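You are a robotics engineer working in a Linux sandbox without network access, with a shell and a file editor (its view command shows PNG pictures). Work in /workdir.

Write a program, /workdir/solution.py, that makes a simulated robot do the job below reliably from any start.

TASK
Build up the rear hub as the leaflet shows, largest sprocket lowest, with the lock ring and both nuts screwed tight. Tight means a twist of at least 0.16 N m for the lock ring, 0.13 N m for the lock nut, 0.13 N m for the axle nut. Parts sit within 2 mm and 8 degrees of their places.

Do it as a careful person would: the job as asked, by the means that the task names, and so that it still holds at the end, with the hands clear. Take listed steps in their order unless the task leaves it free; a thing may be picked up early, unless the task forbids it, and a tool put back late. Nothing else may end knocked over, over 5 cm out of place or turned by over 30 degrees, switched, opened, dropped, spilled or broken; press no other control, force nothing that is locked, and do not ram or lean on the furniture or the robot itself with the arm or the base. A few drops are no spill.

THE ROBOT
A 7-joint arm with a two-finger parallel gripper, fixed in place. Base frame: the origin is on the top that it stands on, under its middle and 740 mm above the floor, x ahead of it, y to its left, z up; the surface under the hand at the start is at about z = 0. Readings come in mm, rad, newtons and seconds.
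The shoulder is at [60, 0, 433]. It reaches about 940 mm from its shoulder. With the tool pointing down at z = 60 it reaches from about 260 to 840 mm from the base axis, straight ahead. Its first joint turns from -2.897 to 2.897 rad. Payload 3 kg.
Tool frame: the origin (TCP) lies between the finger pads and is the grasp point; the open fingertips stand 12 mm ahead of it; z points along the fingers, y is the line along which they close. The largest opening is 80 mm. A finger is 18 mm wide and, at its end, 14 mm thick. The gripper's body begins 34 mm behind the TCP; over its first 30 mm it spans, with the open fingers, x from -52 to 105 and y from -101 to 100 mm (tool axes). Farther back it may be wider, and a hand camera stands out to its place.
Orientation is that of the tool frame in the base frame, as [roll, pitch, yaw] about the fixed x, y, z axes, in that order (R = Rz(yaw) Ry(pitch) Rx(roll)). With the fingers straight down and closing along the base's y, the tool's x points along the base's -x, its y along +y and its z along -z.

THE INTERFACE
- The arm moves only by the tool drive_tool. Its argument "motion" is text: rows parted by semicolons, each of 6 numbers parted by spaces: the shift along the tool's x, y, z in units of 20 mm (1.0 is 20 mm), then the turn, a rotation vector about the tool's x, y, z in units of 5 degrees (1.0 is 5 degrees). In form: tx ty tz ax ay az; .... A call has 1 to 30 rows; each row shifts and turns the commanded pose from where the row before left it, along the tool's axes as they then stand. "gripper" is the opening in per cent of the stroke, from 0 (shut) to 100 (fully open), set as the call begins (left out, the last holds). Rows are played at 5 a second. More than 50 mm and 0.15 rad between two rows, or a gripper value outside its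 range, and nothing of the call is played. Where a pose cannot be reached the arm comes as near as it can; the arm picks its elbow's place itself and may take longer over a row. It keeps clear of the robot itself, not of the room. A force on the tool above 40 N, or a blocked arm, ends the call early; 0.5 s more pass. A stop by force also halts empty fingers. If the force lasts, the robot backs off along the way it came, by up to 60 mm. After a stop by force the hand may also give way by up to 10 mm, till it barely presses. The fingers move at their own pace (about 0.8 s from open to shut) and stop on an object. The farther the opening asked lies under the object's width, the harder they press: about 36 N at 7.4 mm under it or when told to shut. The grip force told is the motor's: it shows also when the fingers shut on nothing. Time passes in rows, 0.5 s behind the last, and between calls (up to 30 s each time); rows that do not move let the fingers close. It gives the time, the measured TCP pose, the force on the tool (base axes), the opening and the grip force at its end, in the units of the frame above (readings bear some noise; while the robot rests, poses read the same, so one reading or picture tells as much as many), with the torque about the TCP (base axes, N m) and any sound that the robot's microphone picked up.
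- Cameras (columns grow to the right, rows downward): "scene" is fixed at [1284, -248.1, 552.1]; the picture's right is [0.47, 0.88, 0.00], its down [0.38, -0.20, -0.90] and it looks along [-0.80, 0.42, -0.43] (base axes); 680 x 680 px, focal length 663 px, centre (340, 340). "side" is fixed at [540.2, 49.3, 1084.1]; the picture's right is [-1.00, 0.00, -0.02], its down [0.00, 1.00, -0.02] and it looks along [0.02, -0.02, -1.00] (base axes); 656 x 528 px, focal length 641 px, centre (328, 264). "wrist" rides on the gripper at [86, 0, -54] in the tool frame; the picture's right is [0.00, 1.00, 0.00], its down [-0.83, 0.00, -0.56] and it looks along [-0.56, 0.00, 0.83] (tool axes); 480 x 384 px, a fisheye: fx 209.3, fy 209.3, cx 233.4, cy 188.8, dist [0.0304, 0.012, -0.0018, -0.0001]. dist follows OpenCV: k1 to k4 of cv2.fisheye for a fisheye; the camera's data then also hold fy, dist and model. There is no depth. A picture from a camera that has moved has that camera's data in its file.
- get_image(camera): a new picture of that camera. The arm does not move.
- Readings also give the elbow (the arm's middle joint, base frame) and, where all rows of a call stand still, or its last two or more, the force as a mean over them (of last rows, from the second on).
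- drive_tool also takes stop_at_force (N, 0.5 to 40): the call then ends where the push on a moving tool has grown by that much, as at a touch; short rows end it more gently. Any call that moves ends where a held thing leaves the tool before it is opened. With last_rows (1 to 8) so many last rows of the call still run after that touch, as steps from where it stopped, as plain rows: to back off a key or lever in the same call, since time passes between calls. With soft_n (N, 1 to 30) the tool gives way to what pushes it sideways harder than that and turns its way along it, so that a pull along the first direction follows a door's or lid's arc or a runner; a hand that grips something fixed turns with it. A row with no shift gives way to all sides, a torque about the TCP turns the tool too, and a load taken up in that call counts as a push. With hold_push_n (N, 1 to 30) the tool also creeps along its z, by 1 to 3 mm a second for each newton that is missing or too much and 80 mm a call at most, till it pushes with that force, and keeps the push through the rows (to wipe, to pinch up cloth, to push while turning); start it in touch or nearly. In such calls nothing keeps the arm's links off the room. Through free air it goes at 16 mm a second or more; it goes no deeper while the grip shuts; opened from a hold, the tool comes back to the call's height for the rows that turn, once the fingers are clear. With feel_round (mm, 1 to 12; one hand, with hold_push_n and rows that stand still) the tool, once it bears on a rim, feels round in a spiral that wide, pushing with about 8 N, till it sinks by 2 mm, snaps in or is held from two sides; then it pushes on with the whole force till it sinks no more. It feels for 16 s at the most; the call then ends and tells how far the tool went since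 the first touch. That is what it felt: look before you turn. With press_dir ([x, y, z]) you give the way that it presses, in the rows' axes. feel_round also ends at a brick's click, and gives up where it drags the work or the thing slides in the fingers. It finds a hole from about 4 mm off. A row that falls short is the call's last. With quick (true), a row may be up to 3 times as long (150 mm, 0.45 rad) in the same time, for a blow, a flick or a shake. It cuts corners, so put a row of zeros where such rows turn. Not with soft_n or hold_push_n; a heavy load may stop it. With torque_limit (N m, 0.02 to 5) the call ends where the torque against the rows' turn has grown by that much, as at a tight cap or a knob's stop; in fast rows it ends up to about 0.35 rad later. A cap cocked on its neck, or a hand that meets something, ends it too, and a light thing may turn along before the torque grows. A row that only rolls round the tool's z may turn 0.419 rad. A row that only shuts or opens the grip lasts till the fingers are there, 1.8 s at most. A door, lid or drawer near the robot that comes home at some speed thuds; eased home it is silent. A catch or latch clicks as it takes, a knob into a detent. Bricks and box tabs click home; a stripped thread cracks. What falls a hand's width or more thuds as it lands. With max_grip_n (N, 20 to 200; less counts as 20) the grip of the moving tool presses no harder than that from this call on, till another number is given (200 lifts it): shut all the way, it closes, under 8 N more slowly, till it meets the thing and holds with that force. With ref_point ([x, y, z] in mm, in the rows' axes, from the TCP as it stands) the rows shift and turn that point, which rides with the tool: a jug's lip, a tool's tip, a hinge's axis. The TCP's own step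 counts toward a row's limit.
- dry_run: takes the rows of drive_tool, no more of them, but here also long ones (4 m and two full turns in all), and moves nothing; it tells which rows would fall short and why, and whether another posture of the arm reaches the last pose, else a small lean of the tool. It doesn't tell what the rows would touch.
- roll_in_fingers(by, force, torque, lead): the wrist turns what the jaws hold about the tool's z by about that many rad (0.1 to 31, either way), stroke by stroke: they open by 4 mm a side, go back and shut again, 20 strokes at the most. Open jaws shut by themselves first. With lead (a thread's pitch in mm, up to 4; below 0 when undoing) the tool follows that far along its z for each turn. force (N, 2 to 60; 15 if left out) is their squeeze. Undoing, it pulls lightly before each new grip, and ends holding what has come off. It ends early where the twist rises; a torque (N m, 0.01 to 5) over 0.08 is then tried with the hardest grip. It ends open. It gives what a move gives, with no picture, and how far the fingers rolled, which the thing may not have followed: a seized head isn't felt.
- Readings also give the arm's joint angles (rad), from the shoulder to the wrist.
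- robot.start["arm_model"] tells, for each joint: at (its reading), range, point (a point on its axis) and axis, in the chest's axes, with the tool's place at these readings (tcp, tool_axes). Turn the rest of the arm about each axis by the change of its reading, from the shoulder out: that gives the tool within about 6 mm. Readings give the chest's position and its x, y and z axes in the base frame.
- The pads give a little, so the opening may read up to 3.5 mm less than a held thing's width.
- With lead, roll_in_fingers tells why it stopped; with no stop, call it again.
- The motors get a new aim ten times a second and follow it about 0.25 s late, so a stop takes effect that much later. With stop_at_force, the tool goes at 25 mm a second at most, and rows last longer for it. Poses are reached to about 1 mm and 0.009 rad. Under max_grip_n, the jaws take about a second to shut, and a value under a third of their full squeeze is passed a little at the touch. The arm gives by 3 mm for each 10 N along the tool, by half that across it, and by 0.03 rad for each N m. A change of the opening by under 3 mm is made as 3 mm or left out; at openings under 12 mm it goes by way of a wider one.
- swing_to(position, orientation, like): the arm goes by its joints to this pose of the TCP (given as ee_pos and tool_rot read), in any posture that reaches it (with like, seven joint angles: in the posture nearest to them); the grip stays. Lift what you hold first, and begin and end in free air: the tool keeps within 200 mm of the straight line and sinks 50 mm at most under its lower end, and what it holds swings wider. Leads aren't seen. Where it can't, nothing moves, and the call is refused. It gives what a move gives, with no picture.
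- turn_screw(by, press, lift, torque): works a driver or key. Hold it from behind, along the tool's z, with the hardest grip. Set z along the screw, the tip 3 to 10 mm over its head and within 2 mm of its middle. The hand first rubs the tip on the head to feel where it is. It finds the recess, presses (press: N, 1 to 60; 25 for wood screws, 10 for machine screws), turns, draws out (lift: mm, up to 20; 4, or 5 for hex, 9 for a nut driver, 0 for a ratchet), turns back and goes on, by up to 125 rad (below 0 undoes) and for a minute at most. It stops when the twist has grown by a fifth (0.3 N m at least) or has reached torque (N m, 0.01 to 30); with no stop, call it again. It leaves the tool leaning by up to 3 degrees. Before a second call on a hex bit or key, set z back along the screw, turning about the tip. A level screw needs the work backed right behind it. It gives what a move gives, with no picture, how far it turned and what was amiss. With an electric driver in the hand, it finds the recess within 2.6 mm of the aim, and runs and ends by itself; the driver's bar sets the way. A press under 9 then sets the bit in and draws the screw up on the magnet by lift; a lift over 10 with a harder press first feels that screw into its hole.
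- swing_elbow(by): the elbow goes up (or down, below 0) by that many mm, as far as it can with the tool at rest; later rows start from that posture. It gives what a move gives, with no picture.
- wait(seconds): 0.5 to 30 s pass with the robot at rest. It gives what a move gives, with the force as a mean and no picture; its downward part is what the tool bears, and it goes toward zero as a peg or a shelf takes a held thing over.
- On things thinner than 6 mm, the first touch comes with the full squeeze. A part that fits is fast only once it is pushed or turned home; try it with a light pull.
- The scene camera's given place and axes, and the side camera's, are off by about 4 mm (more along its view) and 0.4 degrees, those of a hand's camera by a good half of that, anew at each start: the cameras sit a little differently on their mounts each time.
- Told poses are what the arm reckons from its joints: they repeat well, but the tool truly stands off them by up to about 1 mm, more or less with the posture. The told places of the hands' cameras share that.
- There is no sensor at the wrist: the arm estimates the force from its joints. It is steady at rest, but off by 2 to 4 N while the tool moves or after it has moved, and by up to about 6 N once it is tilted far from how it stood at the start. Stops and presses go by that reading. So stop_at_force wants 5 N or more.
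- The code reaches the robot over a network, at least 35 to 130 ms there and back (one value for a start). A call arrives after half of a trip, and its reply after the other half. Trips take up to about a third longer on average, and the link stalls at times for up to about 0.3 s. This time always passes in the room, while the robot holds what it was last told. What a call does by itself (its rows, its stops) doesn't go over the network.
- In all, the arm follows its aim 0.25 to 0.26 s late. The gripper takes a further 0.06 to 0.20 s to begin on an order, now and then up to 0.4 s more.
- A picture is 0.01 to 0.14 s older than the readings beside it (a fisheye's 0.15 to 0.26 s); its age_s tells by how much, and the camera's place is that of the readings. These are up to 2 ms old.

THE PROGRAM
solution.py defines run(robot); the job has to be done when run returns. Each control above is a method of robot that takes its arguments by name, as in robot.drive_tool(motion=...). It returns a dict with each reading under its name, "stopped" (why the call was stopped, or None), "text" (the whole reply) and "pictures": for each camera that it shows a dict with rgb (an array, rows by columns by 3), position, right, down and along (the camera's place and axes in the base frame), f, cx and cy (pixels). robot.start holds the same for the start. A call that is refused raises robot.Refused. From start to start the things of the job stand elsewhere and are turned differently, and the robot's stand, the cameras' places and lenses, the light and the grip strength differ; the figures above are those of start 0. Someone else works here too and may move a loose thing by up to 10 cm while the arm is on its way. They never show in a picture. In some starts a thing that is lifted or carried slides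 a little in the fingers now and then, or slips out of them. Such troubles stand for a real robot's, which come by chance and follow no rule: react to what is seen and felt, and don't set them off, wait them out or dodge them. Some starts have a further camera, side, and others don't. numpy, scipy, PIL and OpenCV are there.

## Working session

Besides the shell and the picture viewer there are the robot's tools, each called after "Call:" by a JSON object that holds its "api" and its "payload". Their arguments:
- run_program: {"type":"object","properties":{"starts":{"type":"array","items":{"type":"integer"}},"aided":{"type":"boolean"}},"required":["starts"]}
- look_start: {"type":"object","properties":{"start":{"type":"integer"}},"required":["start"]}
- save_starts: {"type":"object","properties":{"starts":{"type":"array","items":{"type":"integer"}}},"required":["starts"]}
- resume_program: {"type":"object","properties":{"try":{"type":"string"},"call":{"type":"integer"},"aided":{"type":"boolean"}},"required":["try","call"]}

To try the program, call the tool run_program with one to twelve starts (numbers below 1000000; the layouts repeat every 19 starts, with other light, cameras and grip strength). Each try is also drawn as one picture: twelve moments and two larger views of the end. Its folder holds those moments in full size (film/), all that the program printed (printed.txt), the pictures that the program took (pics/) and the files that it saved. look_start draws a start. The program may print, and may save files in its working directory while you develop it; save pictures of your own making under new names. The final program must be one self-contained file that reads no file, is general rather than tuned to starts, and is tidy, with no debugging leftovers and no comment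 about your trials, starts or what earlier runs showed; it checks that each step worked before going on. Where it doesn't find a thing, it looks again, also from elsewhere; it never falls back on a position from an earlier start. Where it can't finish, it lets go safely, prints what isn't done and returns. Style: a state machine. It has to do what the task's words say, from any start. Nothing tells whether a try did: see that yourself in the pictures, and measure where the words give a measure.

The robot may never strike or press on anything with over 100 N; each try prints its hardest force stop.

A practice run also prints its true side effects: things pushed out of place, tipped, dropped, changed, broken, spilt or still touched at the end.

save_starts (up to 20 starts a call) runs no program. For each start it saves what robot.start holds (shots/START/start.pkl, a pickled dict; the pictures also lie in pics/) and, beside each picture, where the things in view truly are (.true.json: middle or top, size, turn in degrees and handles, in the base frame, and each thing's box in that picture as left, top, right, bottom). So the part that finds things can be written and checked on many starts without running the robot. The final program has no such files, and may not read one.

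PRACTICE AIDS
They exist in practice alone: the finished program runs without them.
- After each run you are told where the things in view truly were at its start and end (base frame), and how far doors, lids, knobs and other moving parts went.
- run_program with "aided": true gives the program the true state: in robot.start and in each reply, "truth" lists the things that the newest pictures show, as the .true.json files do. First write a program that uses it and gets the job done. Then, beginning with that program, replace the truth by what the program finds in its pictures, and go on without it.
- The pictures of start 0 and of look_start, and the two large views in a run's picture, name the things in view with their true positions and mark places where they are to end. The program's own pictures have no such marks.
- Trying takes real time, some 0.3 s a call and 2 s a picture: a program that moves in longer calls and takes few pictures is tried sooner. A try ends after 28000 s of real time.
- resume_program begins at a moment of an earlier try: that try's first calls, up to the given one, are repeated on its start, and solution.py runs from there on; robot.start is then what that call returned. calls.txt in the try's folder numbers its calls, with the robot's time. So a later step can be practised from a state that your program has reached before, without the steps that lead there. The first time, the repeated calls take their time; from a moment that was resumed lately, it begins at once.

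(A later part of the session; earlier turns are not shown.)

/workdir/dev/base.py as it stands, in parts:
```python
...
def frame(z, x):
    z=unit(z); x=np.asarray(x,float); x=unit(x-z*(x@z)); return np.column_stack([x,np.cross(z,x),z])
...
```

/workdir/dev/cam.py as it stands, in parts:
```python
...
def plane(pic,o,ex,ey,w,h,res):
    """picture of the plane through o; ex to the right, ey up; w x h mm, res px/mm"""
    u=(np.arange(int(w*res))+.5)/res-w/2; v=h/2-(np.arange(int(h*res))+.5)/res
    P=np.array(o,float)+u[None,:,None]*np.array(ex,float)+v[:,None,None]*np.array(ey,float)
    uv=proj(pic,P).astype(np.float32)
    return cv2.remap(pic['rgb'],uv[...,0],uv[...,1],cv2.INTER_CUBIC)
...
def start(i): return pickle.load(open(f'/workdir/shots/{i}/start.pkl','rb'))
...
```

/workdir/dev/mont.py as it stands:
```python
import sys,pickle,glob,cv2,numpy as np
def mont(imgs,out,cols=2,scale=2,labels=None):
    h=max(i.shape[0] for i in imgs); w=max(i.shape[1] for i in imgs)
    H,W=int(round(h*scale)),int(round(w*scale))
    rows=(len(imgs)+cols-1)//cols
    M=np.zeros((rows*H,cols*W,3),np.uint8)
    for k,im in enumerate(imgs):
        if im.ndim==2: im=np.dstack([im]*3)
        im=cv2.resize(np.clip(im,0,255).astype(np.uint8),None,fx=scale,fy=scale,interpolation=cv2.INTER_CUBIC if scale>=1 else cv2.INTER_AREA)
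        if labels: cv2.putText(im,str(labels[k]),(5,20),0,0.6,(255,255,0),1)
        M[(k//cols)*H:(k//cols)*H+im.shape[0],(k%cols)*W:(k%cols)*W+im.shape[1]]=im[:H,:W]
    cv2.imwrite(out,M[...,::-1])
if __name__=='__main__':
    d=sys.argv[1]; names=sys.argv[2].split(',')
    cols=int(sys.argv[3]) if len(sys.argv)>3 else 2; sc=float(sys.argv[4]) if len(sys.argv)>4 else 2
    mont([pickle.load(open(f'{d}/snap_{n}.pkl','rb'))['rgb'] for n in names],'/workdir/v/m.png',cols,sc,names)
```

```bash
mkdir -p /workdir/src; cd /workdir; cat > src/10_math.py <<'EOF'
import itertools

import cv2
import numpy as np
from scipy import ndimage, optimize
from scipy.spatial.transform import Rotation

EX, EY, EZ = np.eye(3)
RNG = np.random.default_rng(1)


class Trouble(Exception):
    """A step did not work; the state machine decides what follows."""


# ---------------------------------------------------------------- geometry

def unit(v):
    v = np.asarray(v, float)
    return v / np.maximum(np.linalg.norm(v, axis=-1, keepdims=True), 1e-12)


def turn(axis, degrees):
    return Rotation.from_rotvec(unit(axis) * np.radians(degrees)).as_matrix()


def rotvec(R):
    return Rotation.from_matrix(R).as_rotvec()


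def rotmat(v):
    return Rotation.from_rotvec(v).as_matrix()


def heading(degrees):
    a = np.radians(degrees)
    return np.stack([np.cos(a), np.sin(a), 0 * a], -1)


def angle_between(a, b):
    return float(np.degrees(np.arccos(np.clip(unit(a) @ unit(b), -1, 1))))


def axes(z, x=None):
    """A rotation with the given z axis and its x axis as near to x as can be."""
    z = unit(z)
    if x is None:
        x = EX if abs(z[0]) < 0.9 else EY
    x = unit(x - z * (z @ x))
    return np.column_stack([x, np.cross(z, x), z])


def pose(p=(0, 0, 0), R=None):
    T = np.eye(4)
    T[:3, 3] = p
    if R is not None:
        T[:3, :3] = R
    return T


def inverse(T):
    return pose(-T[:3, :3].T @ T[:3, 3], T[:3, :3].T)


def apply(T, points):
    return np.asarray(points, float) @ T[:3, :3].T + T[:3, 3]


def shifted(T, by):
    return pose(T[:3, 3] + by, T[:3, :3])


def between(A, B, share):
    """The pose that lies this share of the way from A to B."""
    spin = rotvec(A[:3, :3].T @ B[:3, :3])
    return pose(A[:3, 3] + share * (B[:3, 3] - A[:3, 3]), A[:3, :3] @ rotmat(spin * share))


def gap(A, B):
    """Distance (mm) and angle (rad) between two poses."""
    return (float(np.linalg.norm(A[:3, 3] - B[:3, 3])),
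            float(np.linalg.norm(rotvec(A[:3, :3].T @ B[:3, :3]))))


def circle(radius, z=0.0, count=36):
    return heading(np.arange(count) * 360.0 / count) * radius + EZ * z

EOF
cat > src/30_arm.py <<'EOF'

# ---------------------------------------------------------------- the arm's model

LINKS = [(0, 0, 0), (0, 0, -1), (0, 316, 1), (82.5, 0, 1), (-82.5, 384, -1), (0, 0, 1), (88, 0, 1)]
JOINT_SIGN = np.array([1, 1, 1, -1, 1, -1, 1.0])
JOINT_ZERO = np.array([0, 0, 0, 0, 0, np.pi, np.pi / 4])
FLANGE_TO_TOOL = pose((0, 0, 207), turn(EZ, 135))
LINK_BALLS = {
    2: [(0, 0, -200, 62), (0, 0, -130, 62), (0, 0, -60, 62), (82, 60, 0, 60), (82, 20, 0, 60)],
    3: [(0, 0, 20, 60), (0, 0, 60, 60), (-82, 95, 0, 60), (-82, 55, 0, 60)],
    4: [(0, 35, 0, 55), (0, 60, 0, 55), (0, 84, 0, 54), (0, 0, -230, 58), (0, 35, -190, 54),
        (0, 70, -145, 42), (0, 85, -105, 40), (0, 92, -60, 42)],
    5: [(0, 0, 9, 55), (45, 10, 0, 52), (88, 38, 0, 50), (88, 0, 0, 50), (88, -22, 0, 50)],
}


def hand_balls(opening):
    """Balls (x, y, z, radius) in the tool frame that fill the hand at this opening."""
    balls = [(0, y, -55, 21) for y in np.linspace(-80, 80, 15)]
    balls += [(0, y, -82, 29) for y in np.linspace(-72, 72, 9)]
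    balls += [(x, y, -39, 5) for x in (-15, 0, 15) for y in np.linspace(-95, 95, 23)]
    balls += [(x, y, z, 8) for x in (-44, -32) for y in (-10, 0, 10) for z in (-55, -65, -75)]
    balls += [(92, 0, -64, 25), (66, 0, -78, 11), (48, 0, -85, 11), (0, 0, -130, 47), (0, 65, -115, 22)]
    balls += [(x, y, -135, 25) for x in (-15, 15) for y in (-45, -68)]
    finger = [(x, y, z, 2) for x in (-7, -3.5, 0, 3.5, 7) for y in (2, 7, 12) for z in (10, 5.5, 1, -3)]
    finger += [(x, y, z, 5) for x in (-5, 5) for y, z in ((10, -7), (15, -14), (20, -21), (20, -29))]
    balls += [(x, side * (y + opening / 2), z, r) for side in (-1, 1) for x, y, z, r in finger]
    return np.array(balls, float)


class Kinematics:
    """Forward and inverse kinematics for batches of postures."""

    def __init__(self, start):
        self.shoulder = np.array(start['arm_model']['point'][0], float) + start['chest position']
        self.low, self.high = np.array(start['arm_model']['range'], float).T

    def frames(self, Q):
        Q = np.atleast_2d(Q) * JOINT_SIGN + JOINT_ZERO
        T, out = pose(self.shoulder), []
        for (a, d, twist), q in zip(LINKS, Q.T):
            c, s, flat = np.cos(q), np.sin(q), float(twist == 0)
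            A = np.zeros((len(Q), 4, 4))
            A[:, 0, 0], A[:, 0, 1], A[:, 0, 3] = c, -s, a
            A[:, 1, 0], A[:, 1, 1], A[:, 1, 2], A[:, 1, 3] = s * flat, c * flat, -twist, -d * twist
            A[:, 2, 0], A[:, 2, 1], A[:, 2, 2], A[:, 2, 3] = s * twist, c * twist, flat, d * flat
            A[:, 3, 3] = 1
            T = T @ A
            out.append(T)
        return np.stack(out + [T @ FLANGE_TO_TOOL], 1)

    def tool(self, q):
        return self.frames(q)[0, -1]

    def _error_and_jacobian(self, Q, T):
        F = self.frames(Q)
        tip = F[:, 7]
        spin = rotvec(T[..., :3, :3] @ tip[:, :3, :3].transpose(0, 2, 1))
        error = np.hstack([(T[..., :3, 3] - tip[:, :3, 3]) / 400, spin])
        z = F[:, :7, :3, 2] * JOINT_SIGN[:, None]
        arm = (tip[:, None, :3, 3] - F[:, :7, :3, 3]) / 400
        return error, np.concatenate([np.cross(z, arm), z], 2).transpose(0, 2, 1)

    def solve(self, Q, T, rounds, damping=1e-5):
        """Least joint motion from Q to the tool pose T, and which postures got there."""
        for _ in range(rounds):
            error, J = self._error_and_jacobian(Q, T)
            JT = J.transpose(0, 2, 1)
            step = (JT @ np.linalg.solve(J @ JT + damping * np.eye(6), error[..., None]))[..., 0]
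            step *= np.minimum(1, 0.5 / np.maximum(np.abs(step).max(1, keepdims=True), 1e-9))
            Q = np.clip(Q + step, self.low, self.high)
        return Q, np.abs(self._error_and_jacobian(Q, T)[0]).max(1) < 3e-3

    def postures(self, T, near=None, count=48):
        """Many elbow-up postures that reach T."""
        to = T[:3, 3] - 207 * T[:3, 2] - self.shoulder
        Q = RNG.uniform([-1, -0.5, -1.4, 1.3, -2.4, 0, self.low[6]], [1, 1, 1.4, 2.8, 2.4, 1.8, self.high[6]], (count, 7))
        Q[:, 0] = np.clip(np.arctan2(to[1], to[0]) + 0.5 * Q[:, 0] - 0.6 * Q[:, 2], self.low[0], self.high[0])
        if near is not None:
            Q[:6] = near + RNG.normal(0, 0.2, (6, 7)) * (np.arange(6) > 0)[:, None]
        Q, ok = self.solve(Q, T, 22, 2e-3)
        return Q[ok & (np.abs(Q[:, 2]) < 1.9)]

    def follow(self, Q, poses):
        """The postures that the arm takes up along straight lines through the poses."""
        path, ok = [Q], np.ones(len(Q), bool)
        for A, B in zip(poses, poses[1:]):
            far, angle = gap(A, B)
            count = int(max(far / 25, angle / 0.15)) + 1
            for i in range(count):
                Q, there = self.solve(Q, between(A, B, (i + 1) / count), 2)
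                ok &= there & (np.abs(Q - path[-1]).max(1) < 0.45)
                path.append(Q)
        return np.stack(path, 1), ok

    def slack(self, Q):
        """The least distance (rad) of any joint from its limits."""
        return np.minimum(Q - self.low, self.high - Q).min(-1)

    def dexterity(self, Q):
        """The Jacobian's least singular value: small where the arm is stretched out."""
        return np.linalg.svd(self._error_and_jacobian(Q, np.eye(4))[1], compute_uv=False)[:, -1]


class Room:
    """What the robot may not touch, as named boxes and cylinders in the base frame."""

    def __init__(self, kin):
        self.kin = kin
        self.solids = {}
        self.box('table', pose((0, 0, -500)), (3000, 3000, 500))
        self.box('stand', pose((-25, 40, 50)), (178, 182, 52))
        self.cylinder('column', pose((kin.shoulder[0], kin.shoulder[1], 300)), 80, 200)

    def box(self, name, T, half):
        self.solids[name] = (inverse(T), np.array(half, float))

    def cylinder(self, name, T, radius, half_height):
        self.solids[name] = (inverse(T), np.array([radius, half_height], float))

    def remove(self, name):
        self.solids.pop(name, None)

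    def distance(self, points, skip=()):
        """Signed distance of each point from the nearest solid."""
        flat = points.reshape(-1, 3).astype(np.float32)
        best = np.full(len(flat), 1e3, np.float32)
        for name, (T, half) in self.solids.items():
            if name in skip:
                continue
            local = np.abs(flat @ T[:3, :3].T.astype(np.float32) + T[:3, 3].astype(np.float32))
            if len(half) == 2:
                local = np.column_stack([np.hypot(local[:, 0], local[:, 1]), local[:, 2]])
            out = local - half.astype(np.float32)
            outside = np.maximum(out, 0)
            np.minimum(best, np.sqrt(np.einsum('ij,ij->i', outside, outside)) + np.minimum(out.max(1), 0), out=best)
        return best.reshape(points.shape[:-1])

    def hand_clearance(self, T, balls, skip=()):
        """Clearance of balls that ride on the tool, for each of the tool poses T."""
        T = np.asarray(T).reshape(-1, 4, 4)
        points = balls[:, :3] @ T[:, :3, :3].transpose(0, 2, 1) + T[:, None, :3, 3]
        return (self.distance(points, skip) - balls[:, 3]).min(1)

    def arm_clearance(self, Q):
        """Clearance of the arm's links from the room, and of the hand's camera from the forearm."""
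        F = self.kin.frames(Q)
        best = np.full(len(F), 1e3)
        for link, balls in LINK_BALLS.items():
            balls = np.array(balls, float)
            points = balls[:, :3] @ F[:, link, :3, :3].transpose(0, 2, 1) + F[:, link, None, :3, 3]
            skip = ('column',) if link < 4 else ()
            best = np.minimum(best, (self.distance(points, skip) - balls[:, 3]).min(1))
            if link == 4:
                for x, y in ((92, 0), (0, 80), (0, -80)):
                    corner = F[:, 7, :3, :] @ (x, y, -70, 1)
                    apart = np.linalg.norm(points - corner[:, None], axis=2) - balls[:, 3] - 25
                    best = np.minimum(best, apart.min(1) + 10)
        return best

    def best_posture(self, poses, near=None, count=48):
        """(merit, postures along the way) of the best start for straight moves through the poses."""
        Q = self.kin.postures(poses[0], near, count)
        if not len(Q):
            return -np.inf, None
        paths, ok = self.kin.follow(Q, poses)
        paths = paths[ok]
        if not len(paths):
            return -np.inf, None
        flat = paths.reshape(-1, 7)
        clear = self.arm_clearance(flat).reshape(paths.shape[:2]).min(1)
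        slack = self.kin.slack(paths).min(1)
        nimble = self.kin.dexterity(flat).reshape(paths.shape[:2]).min(1)
        merit = np.minimum(clear, 35) / 35 + np.minimum(slack, 0.35) / 0.35 + np.minimum(nimble, 0.2) / 0.2
        merit -= 0.1 * np.abs(paths[:, 0, 2])
        if near is not None:
            merit -= 0.06 * np.abs(paths[:, 0] - near).sum(1)
        merit[(clear < 8) | (slack < 0.05) | (nimble < 0.04)] = -np.inf
        best = int(np.argmax(merit))
        return merit[best], paths[best]

    def _leg_is_free(self, a, b, balls, margins):
        count = int(np.abs(b - a).max() / 0.05) + 2
        Q = np.linspace(a, b, count)
        clear = np.minimum(self.arm_clearance(Q), self.hand_clearance(self.kin.frames(Q)[:, 7], balls))
        need = np.minimum(25, np.minimum(*[m + 60 * np.abs(Q - q).max(1) for q, m in margins]))
        return bool((clear > need).all())

    def route(self, a, b, balls):
        """Postures from a to b between which straight joint moves are free."""
        margins = [(q, min(self.arm_clearance(q)[0], self.hand_clearance(self.kin.tool(q), balls)[0]) - 3) for q in (a, b)]

        def free(*way):
            return all(self._leg_is_free(p, q, balls, margins) for p, q in zip(way, way[1:]))

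        def raised(q, by):
            return self.kin.solve(q[None], shifted(self.kin.tool(q), by * EZ), 8, 1e-2)[0][0]

        if free(a, b):
            return [b]
        for by in (80, 160, 260):
            for via in ([raised((a + b) / 2, by)], [raised(a, by)], [raised(b, by)], [raised(a, by), raised(b, by)],
                        [raised(a, by), raised((a + b) / 2, 1.5 * by), raised(b, by)]):
                if free(a, *via, b):
                    return via + [b]
        for _ in range(150):
            via = [np.clip(raised(q, RNG.uniform(40, 250)) + RNG.normal(0, 0.3, 7), self.kin.low + 0.05, self.kin.high - 0.05)
                   for q in (a, b)]
            if free(a, *via, b):
                return via + [b]
        raise Trouble('no free way for the arm')

EOF
cat > dev/mv.py <<'EOF'

import time,pickle
np.set_printoptions(precision=2, suppress=True, linewidth=200)
REF={'spoke guard':(-175,95,71,62),'twenty-eight tooth sprocket':(-205,45,67.3,58.3),'twenty-four tooth sprocket':(-140,-2,59.2,50.2),'twenty-one tooth sprocket':(-225,-42,53.1,44.1),'eighteen tooth sprocket':(-130,-78,47,38),'sixteen tooth sprocket':(-225,-110,43,34),'fourteen tooth sprocket':(-130,-145,39,30),'twelve tooth sprocket':(-215,-160,35,26)}
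def board_from_truth(t):
    s=[x for x in t if x['name'] in REF and x['tilt']==90]
    R=turn(EZ,s[0]['yaw'])
    o=np.mean([np.array(x['centre'][:2])-R[:2,:2]@REF[x['name']][:2] for x in s],0)
    return pose(np.r_[o,0],R)
def furnish(room,B):
    room.box('board',B@pose((0,-30,4.5)),(300,150,4.5))
    room.box('block',B@pose((0,0,24)),(55,42,15))
    room.cylinder('hub',B@pose((0,0,82)),30,43)
    room.cylinder('freehub',B@pose((0,0,142)),17.5,17)
    room.cylinder('axle',B@pose((0,0,185)),5,26)
    room.box('leaflet',B@pose((240,240,135),turn(EX,-28))@pose((0,50,0)),(230,65,170))
    room.box('wall',B@pose((0,660,500)),(2000,100,1000))
    for n,(x,y,z,r) in REF.items():
        room.cylinder(n,B@pose((x,y,z),turn(EX,90)),r,1.5)
        room.box('slot '+n,B@pose((x,y,17)),(max(26,.55*r+2),7,9))
    for i in range(6):
        room.cylinder('spacer%d'%i,B@pose((110+75*(i%3),78-75*(i//3),26.5)),20.5,1.5)
class Mv:
    def __init__(s,robot):
        s.r=robot; s.kin=Kinematics(robot.start); s.room=Room(s.kin); s.take(robot.start); s.cmd=s.T.copy()
    def take(s,d):
        s.d=d; s.T=pose(d['ee_pos'],Rotation.from_euler('xyz',d['tool_rot']).as_matrix()); s.q=np.array(d['joint angles']); return d
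    def rep(s,tag,T=None):
        d=s.d; T=s.cmd if T is None else T
        print('%6.1f'%d['t'],tag,s.T[:3,3],'err',s.T[:3,3]-T[:3,3],1000*rotvec(s.T[:3,:3]@T[:3,:3].T),'F',d['force'],d['wrist_torque'],'op',d['opening'],d['finger_force'],(d['stopped'] or '')[:90],[l for l in d['text'].split('\n') if 'sound' in l or 'hear' in l])
    def line(s,T,step=40.,astep=.13,rest=0,tag='line',**k):
        A=s.cmd; far,ang=gap(A,T); n=int(max(far/step,ang/astep))+1
        rows=[];P=[between(A,T,i/n) for i in range(n+1)]
        for a,b in zip(P,P[1:]):
            D=inverse(a)@b; rows.append(np.r_[D[:3,3]/20,np.degrees(rotvec(D[:3,:3]))/5])
        rows+=[np.zeros(6)]*rest
        for i in range(0,len(rows),30):
            d=s.take(s.r.drive_tool(motion='; '.join(' '.join('%.5f'%v for v in r) for r in rows[i:i+30]),**k))
            if d['stopped']: break
        s.cmd=T.copy()
        if d['stopped']:
            if 'measured one' in d['stopped']: s.cmd=s.T.copy()
            else:
                u=T[:3,3]-A[:3,3]; s.cmd=between(A,T,float(np.clip((s.T[:3,3]-A[:3,3])@u/max(u@u,1e-9),0,1)))
        s.rep(tag,T); return d
    def grip(s,mm,**k): return s.line(s.cmd,gripper=mm/0.8,tag='grip',**k)
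    def swing(s,q,balls,T=None):
        a=s.q
        for b in s.room.route(s.q,q,balls):
            n=int(np.abs(b-a).max()/1.2)+1
            for i in range(n):
                qq=a+(b-a)*(i+1)/n; P=s.kin.tool(qq)
                if T is not None and i==n-1 and b is q: P=T
                s.take(s.r.swing_to(position=list(P[:3,3]),orientation=list(Rotation.from_matrix(P[:3,:3]).as_euler('xyz')),like=list(qq)))
                s.cmd=P; s.rep('swing dq %.3f'%np.abs(s.q-qq).max())
            a=b
    def snap(s,name,cam='wrist'):
        d=s.r.get_image(camera=cam)
        pic=dict(d['pictures'][cam]); pic['T']=s.T; pic['q']=s.q; pic['truth']=d.get('truth'); pic['opening']=s.d['opening']
        pickle.dump(pic,open('snap_%s.pkl'%name,'wb')); return pic
    def truth(s,name,B,snap='t',cam='side'):
        for t in s.snap(snap,cam)['truth'] or []:
            if name in t['name']:
                c=apply(inverse(B),t['centre'])
                if 'spacer' not in name or np.hypot(*c[:2])<60: print('   TRUE',t['name'],c,'yaw',t['yaw'],'tilt',t['tilt'],t['foot_top_z'])
def plate_grasp(B,name,gamma,flip,depth):
    x,y,z,r=REF[name]; P=B@pose((x,y,z),turn(EX,90))
    G=pose(heading(gamma)*(r-depth+12),np.column_stack([np.cross(flip*EZ,-heading(gamma)),flip*EZ,-heading(gamma)]))
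    return P,G
EOF
cat > dev/t2.py <<'EOF'
import pickle,sys
exec(open('src/10_math.py').read()+open('src/30_arm.py').read()+open('dev/mv.py').read())
import json
for i in (0,4,5,6,12,17):
    st=pickle.load(open(f'shots/{i}/start.pkl','rb')); B=board_from_truth(json.load(open(f'shots/{i}/pics/000_side.true.json'))['things'])
    kin=Kinematics(st); room=Room(kin); furnish(room,B)
    print('layout',i); t=time.time()
    for name in ('spoke guard','twenty-one tooth sprocket','twelve tooth sprocket'):
        if name!='spoke guard':
            for n in REF:
                if n==name: break
                room.remove(n)
        for flip in (1,-1):
            s=''
            for g in (30,50,70,90,110,130,150):
                P,G=plate_grasp(B,name,g,flip,12); T=P@G
                hc=room.hand_clearance([T],hand_balls(20),skip=(name,))[0]
                m,_=room.best_posture([shifted(T,60*EZ),T]) if hc>3 else (-9,0)
                s+=' %4.1f'%max(m,-1)
            s+=' | '
            for phi in range(0,360,30):
                P,G=plate_grasp(B,name,phi,flip,12); T=B@pose((0,0,145))@G
                hc=room.hand_clearance([T],hand_balls(20),skip=(name,'freehub','hub'))[0]
                m,_=room.best_posture([shifted(T,80*EZ),T]) if hc>3 else (-9,0)
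                s+=' %4.1f'%max(m,-1) if m>-9 or hc>3 else '    h'
            print(name[:10],flip,s)
    print(time.time()-t)
EOF
python3 dev/t2.py
```

```text
layout 0
spoke guar 1  -1.0  3.0  3.0  2.5  2.4  2.5  1.5 |  -1.0 -1.0    h    h  3.0 -1.0    h    h    h  3.0  3.0  2.3
spoke guar -1  -1.0  3.0  3.0  2.5  2.3  2.2  1.7 |  -1.0 -1.0 -1.0    h  3.0 -1.0    h    h  3.0  2.7  2.7  1.9
twenty-one 1  -1.0  2.8  2.5  2.1 -1.0 -1.0 -1.0 |  -1.0 -1.0    h    h  3.0  3.0  1.8    h    h  3.0  3.0  2.9
twenty-one -1  -1.0  2.8  2.5 -1.0 -1.0 -1.0 -1.0 |  -1.0 -1.0 -1.0    h  3.0  3.0  1.7    h  3.0  2.6  2.8  2.5
twelve too 1  -1.0 -1.0  2.7  2.4  2.3 -1.0 -1.0 |  -1.0  1.2 -1.0    h  3.0  3.0  2.6  2.8  3.0  3.0  3.0  3.0
twelve too -1   3.0  3.0  2.7  2.3  2.3 -1.0 -1.0 |  -1.0  1.2 -1.0 -1.0  3.0  3.0  2.4  2.8  3.0  2.6  2.9  2.9
2.290639638900757
layout 4
spoke guar 1  -1.0  3.0  3.0  3.0  2.6 -1.0 -1.0 |   2.5  2.4    h    h -1.0 -1.0    h    h    h  3.0  3.0  2.9
spoke guar -1  -1.0  2.9  2.9  3.0  2.6 -1.0 -1.0 |   2.5  2.3 -1.0    h -1.0 -1.0    h    h  3.0  3.0  3.0  2.6
twenty-one 1  -1.0  2.8  3.0  3.0 -1.0 -1.0 -1.0 |   2.8  2.6    h    h  2.5 -1.0 -1.0    h    h  3.0  3.0  2.8
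twenty-one -1  -1.0  2.7  2.8  3.0 -1.0 -1.0 -1.0 |   2.7  2.5 -1.0    h  1.8 -1.0 -1.0    h  3.0  3.0  3.0  2.7
twelve too 1  -1.0 -1.0  3.0  3.0  2.2 -1.0 -1.0 |   2.9  2.9 -1.0    h  2.9 -1.0 -1.0  2.8  3.0  3.0  3.0  2.9
twelve too -1  -1.0  2.9  3.0  3.0  2.2 -1.0 -1.0 |   2.9  2.8 -1.0 -1.0  2.4 -1.0 -1.0  2.8  3.0  3.0  3.0  2.8
2.147226095199585
layout 5
spoke guar 1  -1.0  3.0  3.0  3.0 -1.0 -1.0 -1.0 |   2.9  2.4    h    h -1.0 -1.0    h    h    h  3.0  3.0  2.4
spoke guar -1  -1.0  3.0  2.9  2.9 -1.0 -1.0 -1.0 |   2.8  2.3 -1.0    h -1.0 -1.0    h    h  3.0  3.0  3.0  2.3
twenty-one 1  -1.0  2.8  3.0  3.0 -1.0 -1.0 -1.0 |   2.9  2.7    h    h -1.0 -1.0 -1.0    h    h  3.0  3.0  2.8
twenty-one -1  -1.0  2.8  2.7  3.0 -1.0 -1.0 -1.0 |   2.9  2.5 -1.0    h -1.0 -1.0 -1.0    h  3.0  3.0  3.0  2.5
twelve too 1  -1.0 -1.0  3.0  3.0  2.2 -1.0 -1.0 |   3.0  2.9 -1.0    h  1.5 -1.0 -1.0  2.8  3.0  3.0  3.0  2.9
twelve too -1  -1.0  2.9  3.0  3.0  2.2 -1.0 -1.0 |   3.0  2.8 -1.0 -1.0 -1.0 -1.0 -1.0  2.8  3.0  3.0  3.0  2.5
2.2202467918395996
layout 6
spoke guar 1  -1.0  3.0  3.0  3.0  3.0 -1.0 -1.0 |  -1.0  2.4    h    h  3.0 -1.0    h    h    h  3.0  3.0  2.2
spoke guar -1  -1.0  3.0  2.9  3.0  3.0 -1.0 -1.0 |  -1.0  2.3 -1.0    h  2.9 -1.0    h    h  3.0  3.0  3.0  1.8
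twenty-one 1  -1.0  2.8  3.0  3.0  3.0 -1.0 -1.0 |  -1.0  2.6    h    h  3.0  2.3  1.8    h    h  3.0  3.0  2.4
twenty-one -1  -1.0  2.8  2.8  3.0  3.0 -1.0 -1.0 |  -1.0  2.5 -1.0    h  2.9  2.3  1.8    h  3.0  3.0  3.0  2.2
twelve too 1  -1.0 -1.0  3.0  3.0  3.0 -1.0 -1.0 |   2.2  2.8 -1.0    h  3.0  2.9  2.9  3.0  3.0  3.0  3.0  2.4
twelve too -1  -1.0  2.8  3.0  3.0  3.0 -1.0 -1.0 |   2.0  2.8 -1.0 -1.0  3.0  2.9  2.9  3.0  3.0  3.0  3.0  2.3
2.780425786972046
layout 12
spoke guar 1  -1.0  3.0  3.0  3.0  3.0 -1.0 -1.0 |   2.2  2.1    h    h  3.0 -1.0    h    h    h  3.0  3.0  2.7
spoke guar -1  -1.0  3.0  3.0  3.0  3.0 -1.0 -1.0 |   2.2  2.1 -1.0    h  2.8 -1.0    h    h  3.0  3.0  3.0  2.7
twenty-one 1  -1.0  2.8  3.0  3.0  2.6 -1.0 -1.0 |   2.4  2.4    h    h  3.0 -1.0 -1.0    h    h  3.0  3.0  2.8
twenty-one -1  -1.0  2.7  2.8  3.0  2.6 -1.0 -1.0 |   2.3  2.4 -1.0    h  2.7 -1.0 -1.0    h  3.0  3.0  3.0  2.8
twelve too 1  -1.0 -1.0  3.0  3.0  2.5 -1.0 -1.0 |   2.5  2.7 -1.0    h  3.0  2.5 -1.0  2.8  3.0  3.0  3.0  2.9
twelve too -1   2.1  2.8  3.0  3.0  2.5 -1.0 -1.0 |   2.5  2.4 -1.0 -1.0  2.9  2.3 -1.0  2.8  3.0  3.0  3.0  2.8
2.549023151397705
layout 17
spoke guar 1  -1.0  3.0  3.0  2.2  2.3 -1.0 -1.0 |  -1.0 -1.0    h    h  3.0 -1.0    h    h    h  3.0 -1.0 -1.0
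spoke guar -1  -1.0  3.0  3.0  2.1  2.3 -1.0 -1.0 |  -1.0 -1.0 -1.0    h  3.0 -1.0    h    h  2.5  2.3 -1.0 -1.0
twenty-one 1  -1.0  2.8  2.9  2.4  2.6 -1.0 -1.0 |  -1.0 -1.0    h    h  3.0  2.4 -1.0    h    h  3.0  2.4 -1.0
twenty-one -1  -1.0  2.8  2.9  2.4 -1.0 -1.0 -1.0 |  -1.0 -1.0 -1.0    h  3.0  2.4 -1.0    h  2.5  2.3 -1.0 -1.0
twelve too 1  -1.0 -1.0  3.0  2.9  3.0  3.0  2.9 |  -1.0 -1.0 -1.0    h  3.0  2.8 -1.0  3.0  3.0  3.0  2.9 -1.0
twelve too -1   3.0  3.0  3.0  2.9  3.0  3.0 -1.0 |  -1.0 -1.0 -1.0 -1.0  3.0  2.8 -1.0  3.0  2.5  2.2  2.1 -1.0
2.16339373588562
```

```bash
cd /workdir; cat > dev/e4.py <<'EOF'
def pick_plate(a,B,name,gamma,flip,depth):
    P,G=plate_grasp(B,name,gamma,flip,depth); T=P@G
    r=REF[name][3]
    up=shifted(T,50*EZ)
    m,path=a.room.best_posture([up,T,shifted(T,120*EZ)],a.q); print('merit',m)
    a.grip(20)
    a.swing(path[0],hand_balls(20),up)
    a.line(T,step=15,rest=1)
    a.grip(0,rest=3)
    a.room.remove(name)
    a.line(shifted(T,30*EZ),step=8)
    a.line(shifted(T,120*EZ))
    balls=np.vstack([hand_balls(2),np.c_[apply(inverse(G),np.vstack([circle(r-5),circle(r/2)])),np.full(72,6)]])
    return G,balls
def run(robot):
    a=Mv(robot); B=board_from_truth(robot.start['truth']); furnish(a.room,B)
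    G,balls=pick_plate(a,B,'spoke guard',90,1,14)
    a.truth('guard',B)
    H=lambda z,psi: B@pose((0,0,z),turn(EZ,psi))@G
    m,path=a.room.best_posture([H(245,180),H(125,180)],a.q); print('merit',m)
    a.swing(path[0],balls,H(245,180))
    a.line(H(168,180),rest=1); a.truth('guard',B,'g0','scene'); a.snap('g0w')
    a.line(H(122,180),step=3,stop_at_force=6); a.truth('guard',B,'g1','scene'); a.snap('g1w')
    a.grip(10,rest=2)
    a.line(a.cmd@pose((0,0,-40)),step=10); a.truth('guard',B,'g2','scene')
    a.line(shifted(a.cmd,100*EZ))
    a.room.cylinder('stack',B@pose((0,0,126)),62,3)
    n='twenty-eight tooth sprocket'
    G,balls=pick_plate(a,B,n,90,1,14)
    m,path=a.room.best_posture([H(245,180),H(145,180)],a.q); print('merit',m)
    a.swing(path[0],balls,H(245,180))
    a.line(H(168,180),rest=1); a.truth(n,B,'s0','scene'); a.snap('s0w')
    for psi in (180,190,200,210,170,160):
        a.line(H(166,psi),rest=1)
        a.line(H(146,psi),step=2,stop_at_force=6); a.truth(n,B,'s%d'%psi,'scene')
        a.line(H(166,psi),step=5)
EOF
cat src/10_math.py src/30_arm.py dev/mv.py dev/e4.py > solution.py
```

```text
(no output)
```

Call:
{"api": "run_program", "payload": {"starts": [14], "aided": true}}

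```text
start 14: the program crashed; ended at 32 s after 27 calls; force stops 0; side effects: none; picture: runs/006_start14/film.png
truly, at the start (base frame, mm): spoke guard middle [345.0, 170.0, 71.0], turned 0.0 degrees; twenty-eight tooth sprocket middle [315.0, 120.0, 67.0], turned 0.0 degrees; sprocket spacer middle [630.0, 153.0, 27.0], turned 0.0 degrees; twenty-four tooth sprocket middle [380.0, 73.0, 59.0], turned 0.0 degrees; sprocket spacer middle [705.0, 153.0, 27.0], turned 0.0 degrees; twenty-one tooth sprocket middle [295.0, 33.0, 53.0], turned 0.0 degrees; sprocket spacer middle [780.0, 153.0, 27.0], turned 0.0 degrees; eighteen tooth sprocket middle [390.0, -3.0, 47.0], turned 0.0 degrees; sprocket spacer middle [630.0, 78.0, 27.0], turned 0.0 degrees; sixteen tooth sprocket middle [295.0, -35.0, 43.0], turned 0.0 degrees; sprocket spacer middle [705.0, 78.0, 27.0], turned 0.0 degrees; fourteen tooth sprocket middle [390.0, -70.0, 39.0], turned 0.0 degrees; sprocket spacer middle [780.0, 78.0, 27.0], turned 0.0 degrees; twelve tooth sprocket middle [305.0, -85.0, 35.0], turned 0.0 degrees; dust seal middle [705.0, 0.0, 13.0], turned 0.0 degrees; axle sleeve middle [733.0, 40.0, 15.0], turned -22.0 degrees
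truly, at the end (base frame, mm): spoke guard middle [520.0, 75.0, 156.0], turned -178.0 degrees; twenty-eight tooth sprocket middle [315.0, 120.0, 67.0], turned 0.0 degrees; sprocket spacer middle [630.0, 153.0, 27.0], turned 0.0 degrees; twenty-four tooth sprocket middle [380.0, 73.0, 59.0], turned 0.0 degrees; sprocket spacer middle [705.0, 153.0, 27.0], turned 0.0 degrees; twenty-one tooth sprocket middle [295.0, 33.0, 53.0], turned 0.0 degrees; sprocket spacer middle [780.0, 153.0, 27.0], turned 0.0 degrees; eighteen tooth sprocket middle [390.0, -3.0, 47.0], turned 0.0 degrees; sprocket spacer middle [630.0, 78.0, 27.0], turned 0.0 degrees; sixteen tooth sprocket middle [295.0, -35.0, 43.0], turned 0.0 degrees; sprocket spacer middle [705.0, 78.0, 27.0], turned 0.0 degrees; fourteen tooth sprocket middle [390.0, -70.0, 39.0], turned 0.0 degrees; sprocket spacer middle [780.0, 78.0, 27.0], turned 0.0 degrees; twelve tooth sprocket middle [305.0, -85.0, 35.0], turned 0.0 degrees; dust seal middle [705.0, 0.0, 13.0], turned 0.0 degrees; axle sleeve middle [733.0, 40.0, 15.0], turned -22.0 degrees
g dq 0.022 [520.3  15.  325.2] err [ 0.3 -0.   0.2] [-2.2   3.01 -5.59] F [0.6, -3.6, 0.4] [0.12, 0.23, -0.03] op 1.7 27.0  []
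  22.2 swing dq 0.024 [520.   14.9 244.8] err [ 0.  -0.1 -0.2] [-0.21 -2.   -1.59] F [1.5, -2.8, 1.3] [-0.19, 0.09, 0.32] op 1.7 27.4  []
  23.4 line [519.3  15.3 168.2] err [-0.7  0.3  0.2] [-2.2  -2.   -0.59] F [-0.1, -3.9, -0.3] [0.09, 0.18, 0.08] op 1.7 27.1  []
   TRUE spoke guard [  1.   0. 168.] yaw -177.0 tilt 0 [167.0, 169.0]
  25.1 line [520.5  15.4 161.3] err [ 0.5  0.4 39.3] [ 1.8  -0.   -0.59] F [1.2, -4.5, 1.0] [0.41, 0.14, 0.17] op 1.7 27.1 stopped in row 5: the force on the tool changed by as much as was asked; the commanded pos []
   TRUE spoke guard [  2.   0. 162.] yaw -177.0 tilt 1 [160.0, 164.0]
  26.5 grip [519.7  15.  160.8] err [-0.3  0.  -0.5] [1.8  2.   0.59] F [1.5, -3.9, 0.3] [0.03, 0.07, 0.17] op 9.4 0.1  []
  28.1 line [519.9 -24.8 160.6] err [-0.1  0.2 -0.7] [1.8  2.   0.59] F [2.8, -3.5, -1.5] [0.21, 0.16, 0.12] op 9.4 0.0  []
   TRUE spoke guard [  0.   0. 156.] yaw -178.0 tilt 17 [133.0, 179.0]
  29.3 line [519.7 -24.7 260. ] err [-0.3  0.3 -1.3] [-2.2   2.   -1.59] F [2.2, -2.3, -0.6] [0.13, 0.06, 0.17] op 9.4 0.0  []
merit -inf
  30.3 grip [519.9 -25.  260.5] err [-0.1  0.  -0.8] [-0.2   2.   -1.59] F [2.0, -2.8, -0.7] [0.1, 0.1, 0.2] op 20.4 0.0  []
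  32.3 swing dq 0.018 [397.9  38.5 260.8] err [ 0.31 -0.01 -0.16] [ 4.19 -1.88  1.79] F [-0.9, -0.5, 0.5] [-0.02, 0.05, 0.05] op 20.4 0.0  []
Traceback (most recent call last):
  File "solution.py", line 397, in run
    G,balls=pick_plate(a,B,n,90,1,14)
            ~~~~~~~~~~^^^^^^^^^^^^^^^
  File "solution.py", line 375, in pick_plate
    a.swing(path[0],hand_balls(20),up)
    ~~~~~~~^^^^^^^^^^^^^^^^^^^^^^^^^^^
  File "solution.py", line 353, in swing
    s.take(s.r.swing_to(position=list(P[:3,3]),orientation=list(Rotation.from_matrix(P[:3,:3]).as_euler('xyz')),like=list(qq)))
           ~~~~~~~~~~~~^^^^^^^^^^^^^^^^^^^^^^^^^^^^^^^^^^^^^^^^^^^^^^^^^^^^^^^^^^^^^^^^^^^^^^^^^^^^^^^^^^^^^^^^^^^^^^^^^^^^^^^
Refused: it found no way there; nothing moved
```

```bash
cd /workdir; head -16 runs/006_start14/printed.txt | cut -c1-220; python3 -c "
import sys; sys.path.insert(0,'dev')
from mont import *; from cam import *
r='006_start14'
o=[]
for n in ('g0','g1','g2'):
    p=L(r,n); o.append(plane(p,[520,75,160],p['right'],-p['down'],180,130,3))
for n in ('g0w','g1w'):
    p=L(r,n); o.append(p['rgb'])
mont(o,'v/m.png',3,1)
"
```

```text
merit 1.9847522352185698
   1.3 grip [470.7 116.8 407.5] err [-0.1  0.4  0. ] [ 0.   -0.    2.19] F [-0.1, -0.3, 0.1] [0.03, -0.02, -0.01] op 19.6 0.0  []
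   3.0 swing dq 0.008 [470.2 116.9 567. ] err [-0.41  0.16 -0.15] [ 0.21 -3.37  0.59] F [0.2, 0.3, -0.9] [0.01, 0.0, 0.03] op 19.6 0.2  []
   5.3 swing dq 0.033 [362.5  90.1 223.8] err [-0.32 -0.55  0.21] [-1.11  1.29 -1.57] F [-1.0, 2.1, -1.6] [-0.63, -0.05, 0.12] op 19.6 0.1  []
   7.7 swing dq 0.013 [344.9 169.7 341.4] err [-0.1 -0.3  0.4] [1.59 0.   2.  ] F [-0.7, 1.6, -2.2] [-0.08, 0.01, 0.07] op 19.6 0.1  []
   9.5 swing dq 0.009 [344.8 169.9 180.9] err [-0.2 -0.1 -0.1] [-3.59  0.01 -3.  ] F [-2.0, 0.3, -0.8] [-0.14, -0.06, -0.05] op 19.6 0.1  []
  11.0 line [345.  170.2 131.1] err [0.  0.2 0.1] [-3.59  0.01 -3.  ] F [0.0, -0.1, -0.3] [0.09, 0.16, 0.03] op 19.6 0.0  []
  12.8 grip [345.  170.1 131.1] err [0.  0.1 0.1] [-3.59  0.01 -3.  ] F [0.0, 0.0, -0.3] [0.1, 0.16, 0.03] op 1.7 26.8  []
  14.2 line [344.9 169.8 160.7] err [-0.1 -0.2 -0.3] [-3.59  0.01 -3.  ] F [-0.2, 2.1, -1.5] [-0.16, 0.01, 0.26] op 1.7 26.8  []
  15.7 line [344.6 170.3 250.8] err [-0.4  0.3 -0.2] [-1.59  0.   -2.  ] F [-0.2, 0.4, -0.6] [-0.04, 0.16, 0.03] op 1.7 27.4  []
   TRUE spoke guard [-175.   95.  191.] yaw 0.0 tilt 90 [124.0, 258.0]
merit 2.6371595142519095
  17.2 swing dq 0.001 [344.9 170.5 331.2] err [-0.03  0.2   0.03] [-0.99  0.79 -0.3 ] F [-1.6, 2.0, -2.9] [-0.31, -0.15, 0.11] op 1.7 27.3  []
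  19.2 swing dq 0.005 [348.9 148.3 316.7] err [-0.06  0.15  0.2 ] [ 1.68 -0.59 -0.22] F [-1.5, -3.0, -1.2] [-0.08, -0.01, -0.21] op 1.7 26.8  []
  21.2 swing dq 0.022 [520.3  15.  325.2] err [ 0.3 -0.   0.2] [-2.2   3.01 -5.59] F [0.6, -3.6, 0.4] [0.12, 0.23, -0.03] op 1.7 27.0  []
  22.2 swing dq 0.024 [520.   14.9 244.8] err [ 0.  -0.1 -0.2] [-0.21 -2.   -1.59] F [1.5, -2.8, 1.3] [-0.19, 0.09, 0.32] op 1.7 27.4  []
```

View /workdir/v/m.png

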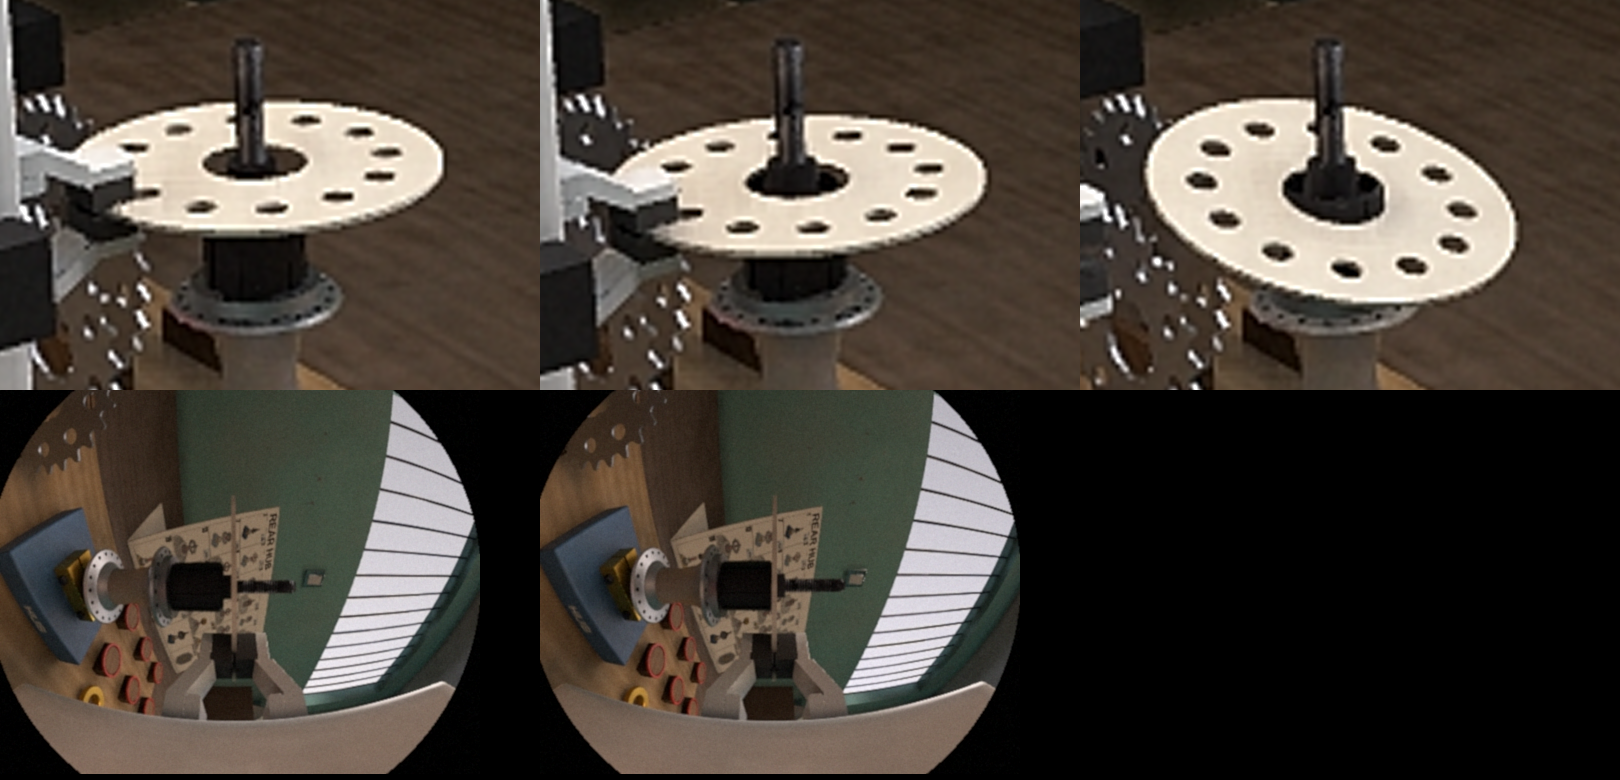

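```bash
cd /workdir; cat > dev/x.py <<'EOF'
def pick_plate(a,B,name,gammas,flip,depth):
    best=(-np.inf,)
    for gamma in gammas:
        P,G=plate_grasp(B,name,gamma,flip,depth); T=P@G
        up=shifted(T,50*EZ)
        m,path=a.room.best_posture([up,T,shifted(T,100*EZ)],a.q); print('merit',m)
        if m>best[0]: best=(m,path,gamma)
    m,path,gamma=best
    P,G=plate_grasp(B,name,gamma,flip,depth); T=P@G; up=shifted(T,50*EZ)
    r=REF[name][3]
    a.grip(20)
    a.swing(path[0],hand_balls(20),up)
    a.line(T,step=15,rest=1)
    a.grip(0,rest=3)
    G=inverse(P)@a.T
    a.room.remove(name)
    a.line(shifted(T,30*EZ),step=8)
    a.line(shifted(T,100*EZ))
    balls=np.vstack([hand_balls(2),np.c_[apply(inverse(G),np.vstack([circle(r-5),circle(r/2)])),np.full(72,6)]])
    return G,balls,gamma
def feel(a,w,push=8,n=4,**k):
    d=a.take(a.r.drive_tool(motion='; '.join(['0 0 0 0 0 0']*n),hold_push_n=push,feel_round=w,press_dir=list(a.T[:3,:3].T@-EZ),**k)); a.rep('feel'); print('     ',d['text'].split('\n')[0:1],[l for l in d['text'].split('\n') if ':' not in l[:18] or len(l)>90]); a.cmd=a.T.copy()
EOF
cat > dev/e4.py <<'EOF'
def run(robot):
    a=Mv(robot); B=board_from_truth(robot.start['truth']); furnish(a.room,B)
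    G,balls,g=pick_plate(a,B,'spoke guard',[70],1,16)
    a.truth('guard',B)
    H=lambda z,psi,dx=0,dy=0: B@pose((dx,dy,z),turn(EZ,psi))@G
    m,path=a.room.best_posture([H(245,200),H(125,200)],a.q); print('merit',m)
    a.swing(path[0],balls,H(245,200))
    a.truth('guard',B)
    a.line(H(165,200),rest=1); a.truth('guard',B,'g0','scene')
    for dx,dy in ((0,0),(-1,0),(-2,0),(-3,0),(1,0),(2,0),(-1,1),(-1,2),(-1,-1),(-1,-2)):
        a.line(H(164,200,dx,dy),rest=1)
        a.line(H(154,200,dx,dy),step=1.5,stop_at_force=5,tag='probe %d %d'%(dx,dy)); a.truth('guard',B)
        a.line(H(164,200,dx,dy),step=5)
    a.line(H(163,200,2,0),rest=1)
    feel(a,4); a.truth('guard',B)
    a.line(shifted(a.T,(126-a.T[2,3])*EZ),step=3,stop_at_force=10); a.truth('guard',B,'g1','scene')
    a.grip(10,rest=2)
    a.line(a.cmd@pose((0,0,-40)),step=10); a.truth('guard',B,'g2','scene')
    a.line(shifted(a.cmd,100*EZ))
    a.room.cylinder('stack',B@pose((0,0,126)),62,3)
    n='twenty-eight tooth sprocket'
    G,balls,g=pick_plate(a,B,n,[70],1,16)
    m,path=a.room.best_posture([H(245,200),H(145,200)],a.q); print('merit',m)
    a.swing(path[0],balls,H(245,200))
    a.line(H(168,200),rest=1); a.truth(n,B,'s0','scene'); a.snap('s0w')
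    for psi in (200,210,220,230,240):
        a.line(H(163,psi),rest=1)
        a.line(H(154,psi),step=1.5,stop_at_force=5,tag='probe %d'%psi); a.truth(n,B,'s%d'%psi,'scene')
        if a.d['stopped']:
            feel(a,3); a.truth(n,B)
        a.line(shifted(a.T,(165-a.T[2,3])*EZ),step=5)
EOF
cat src/10_math.py src/30_arm.py dev/mv.py dev/x.py dev/e4.py > solution.py
```

```text
(no output)
```

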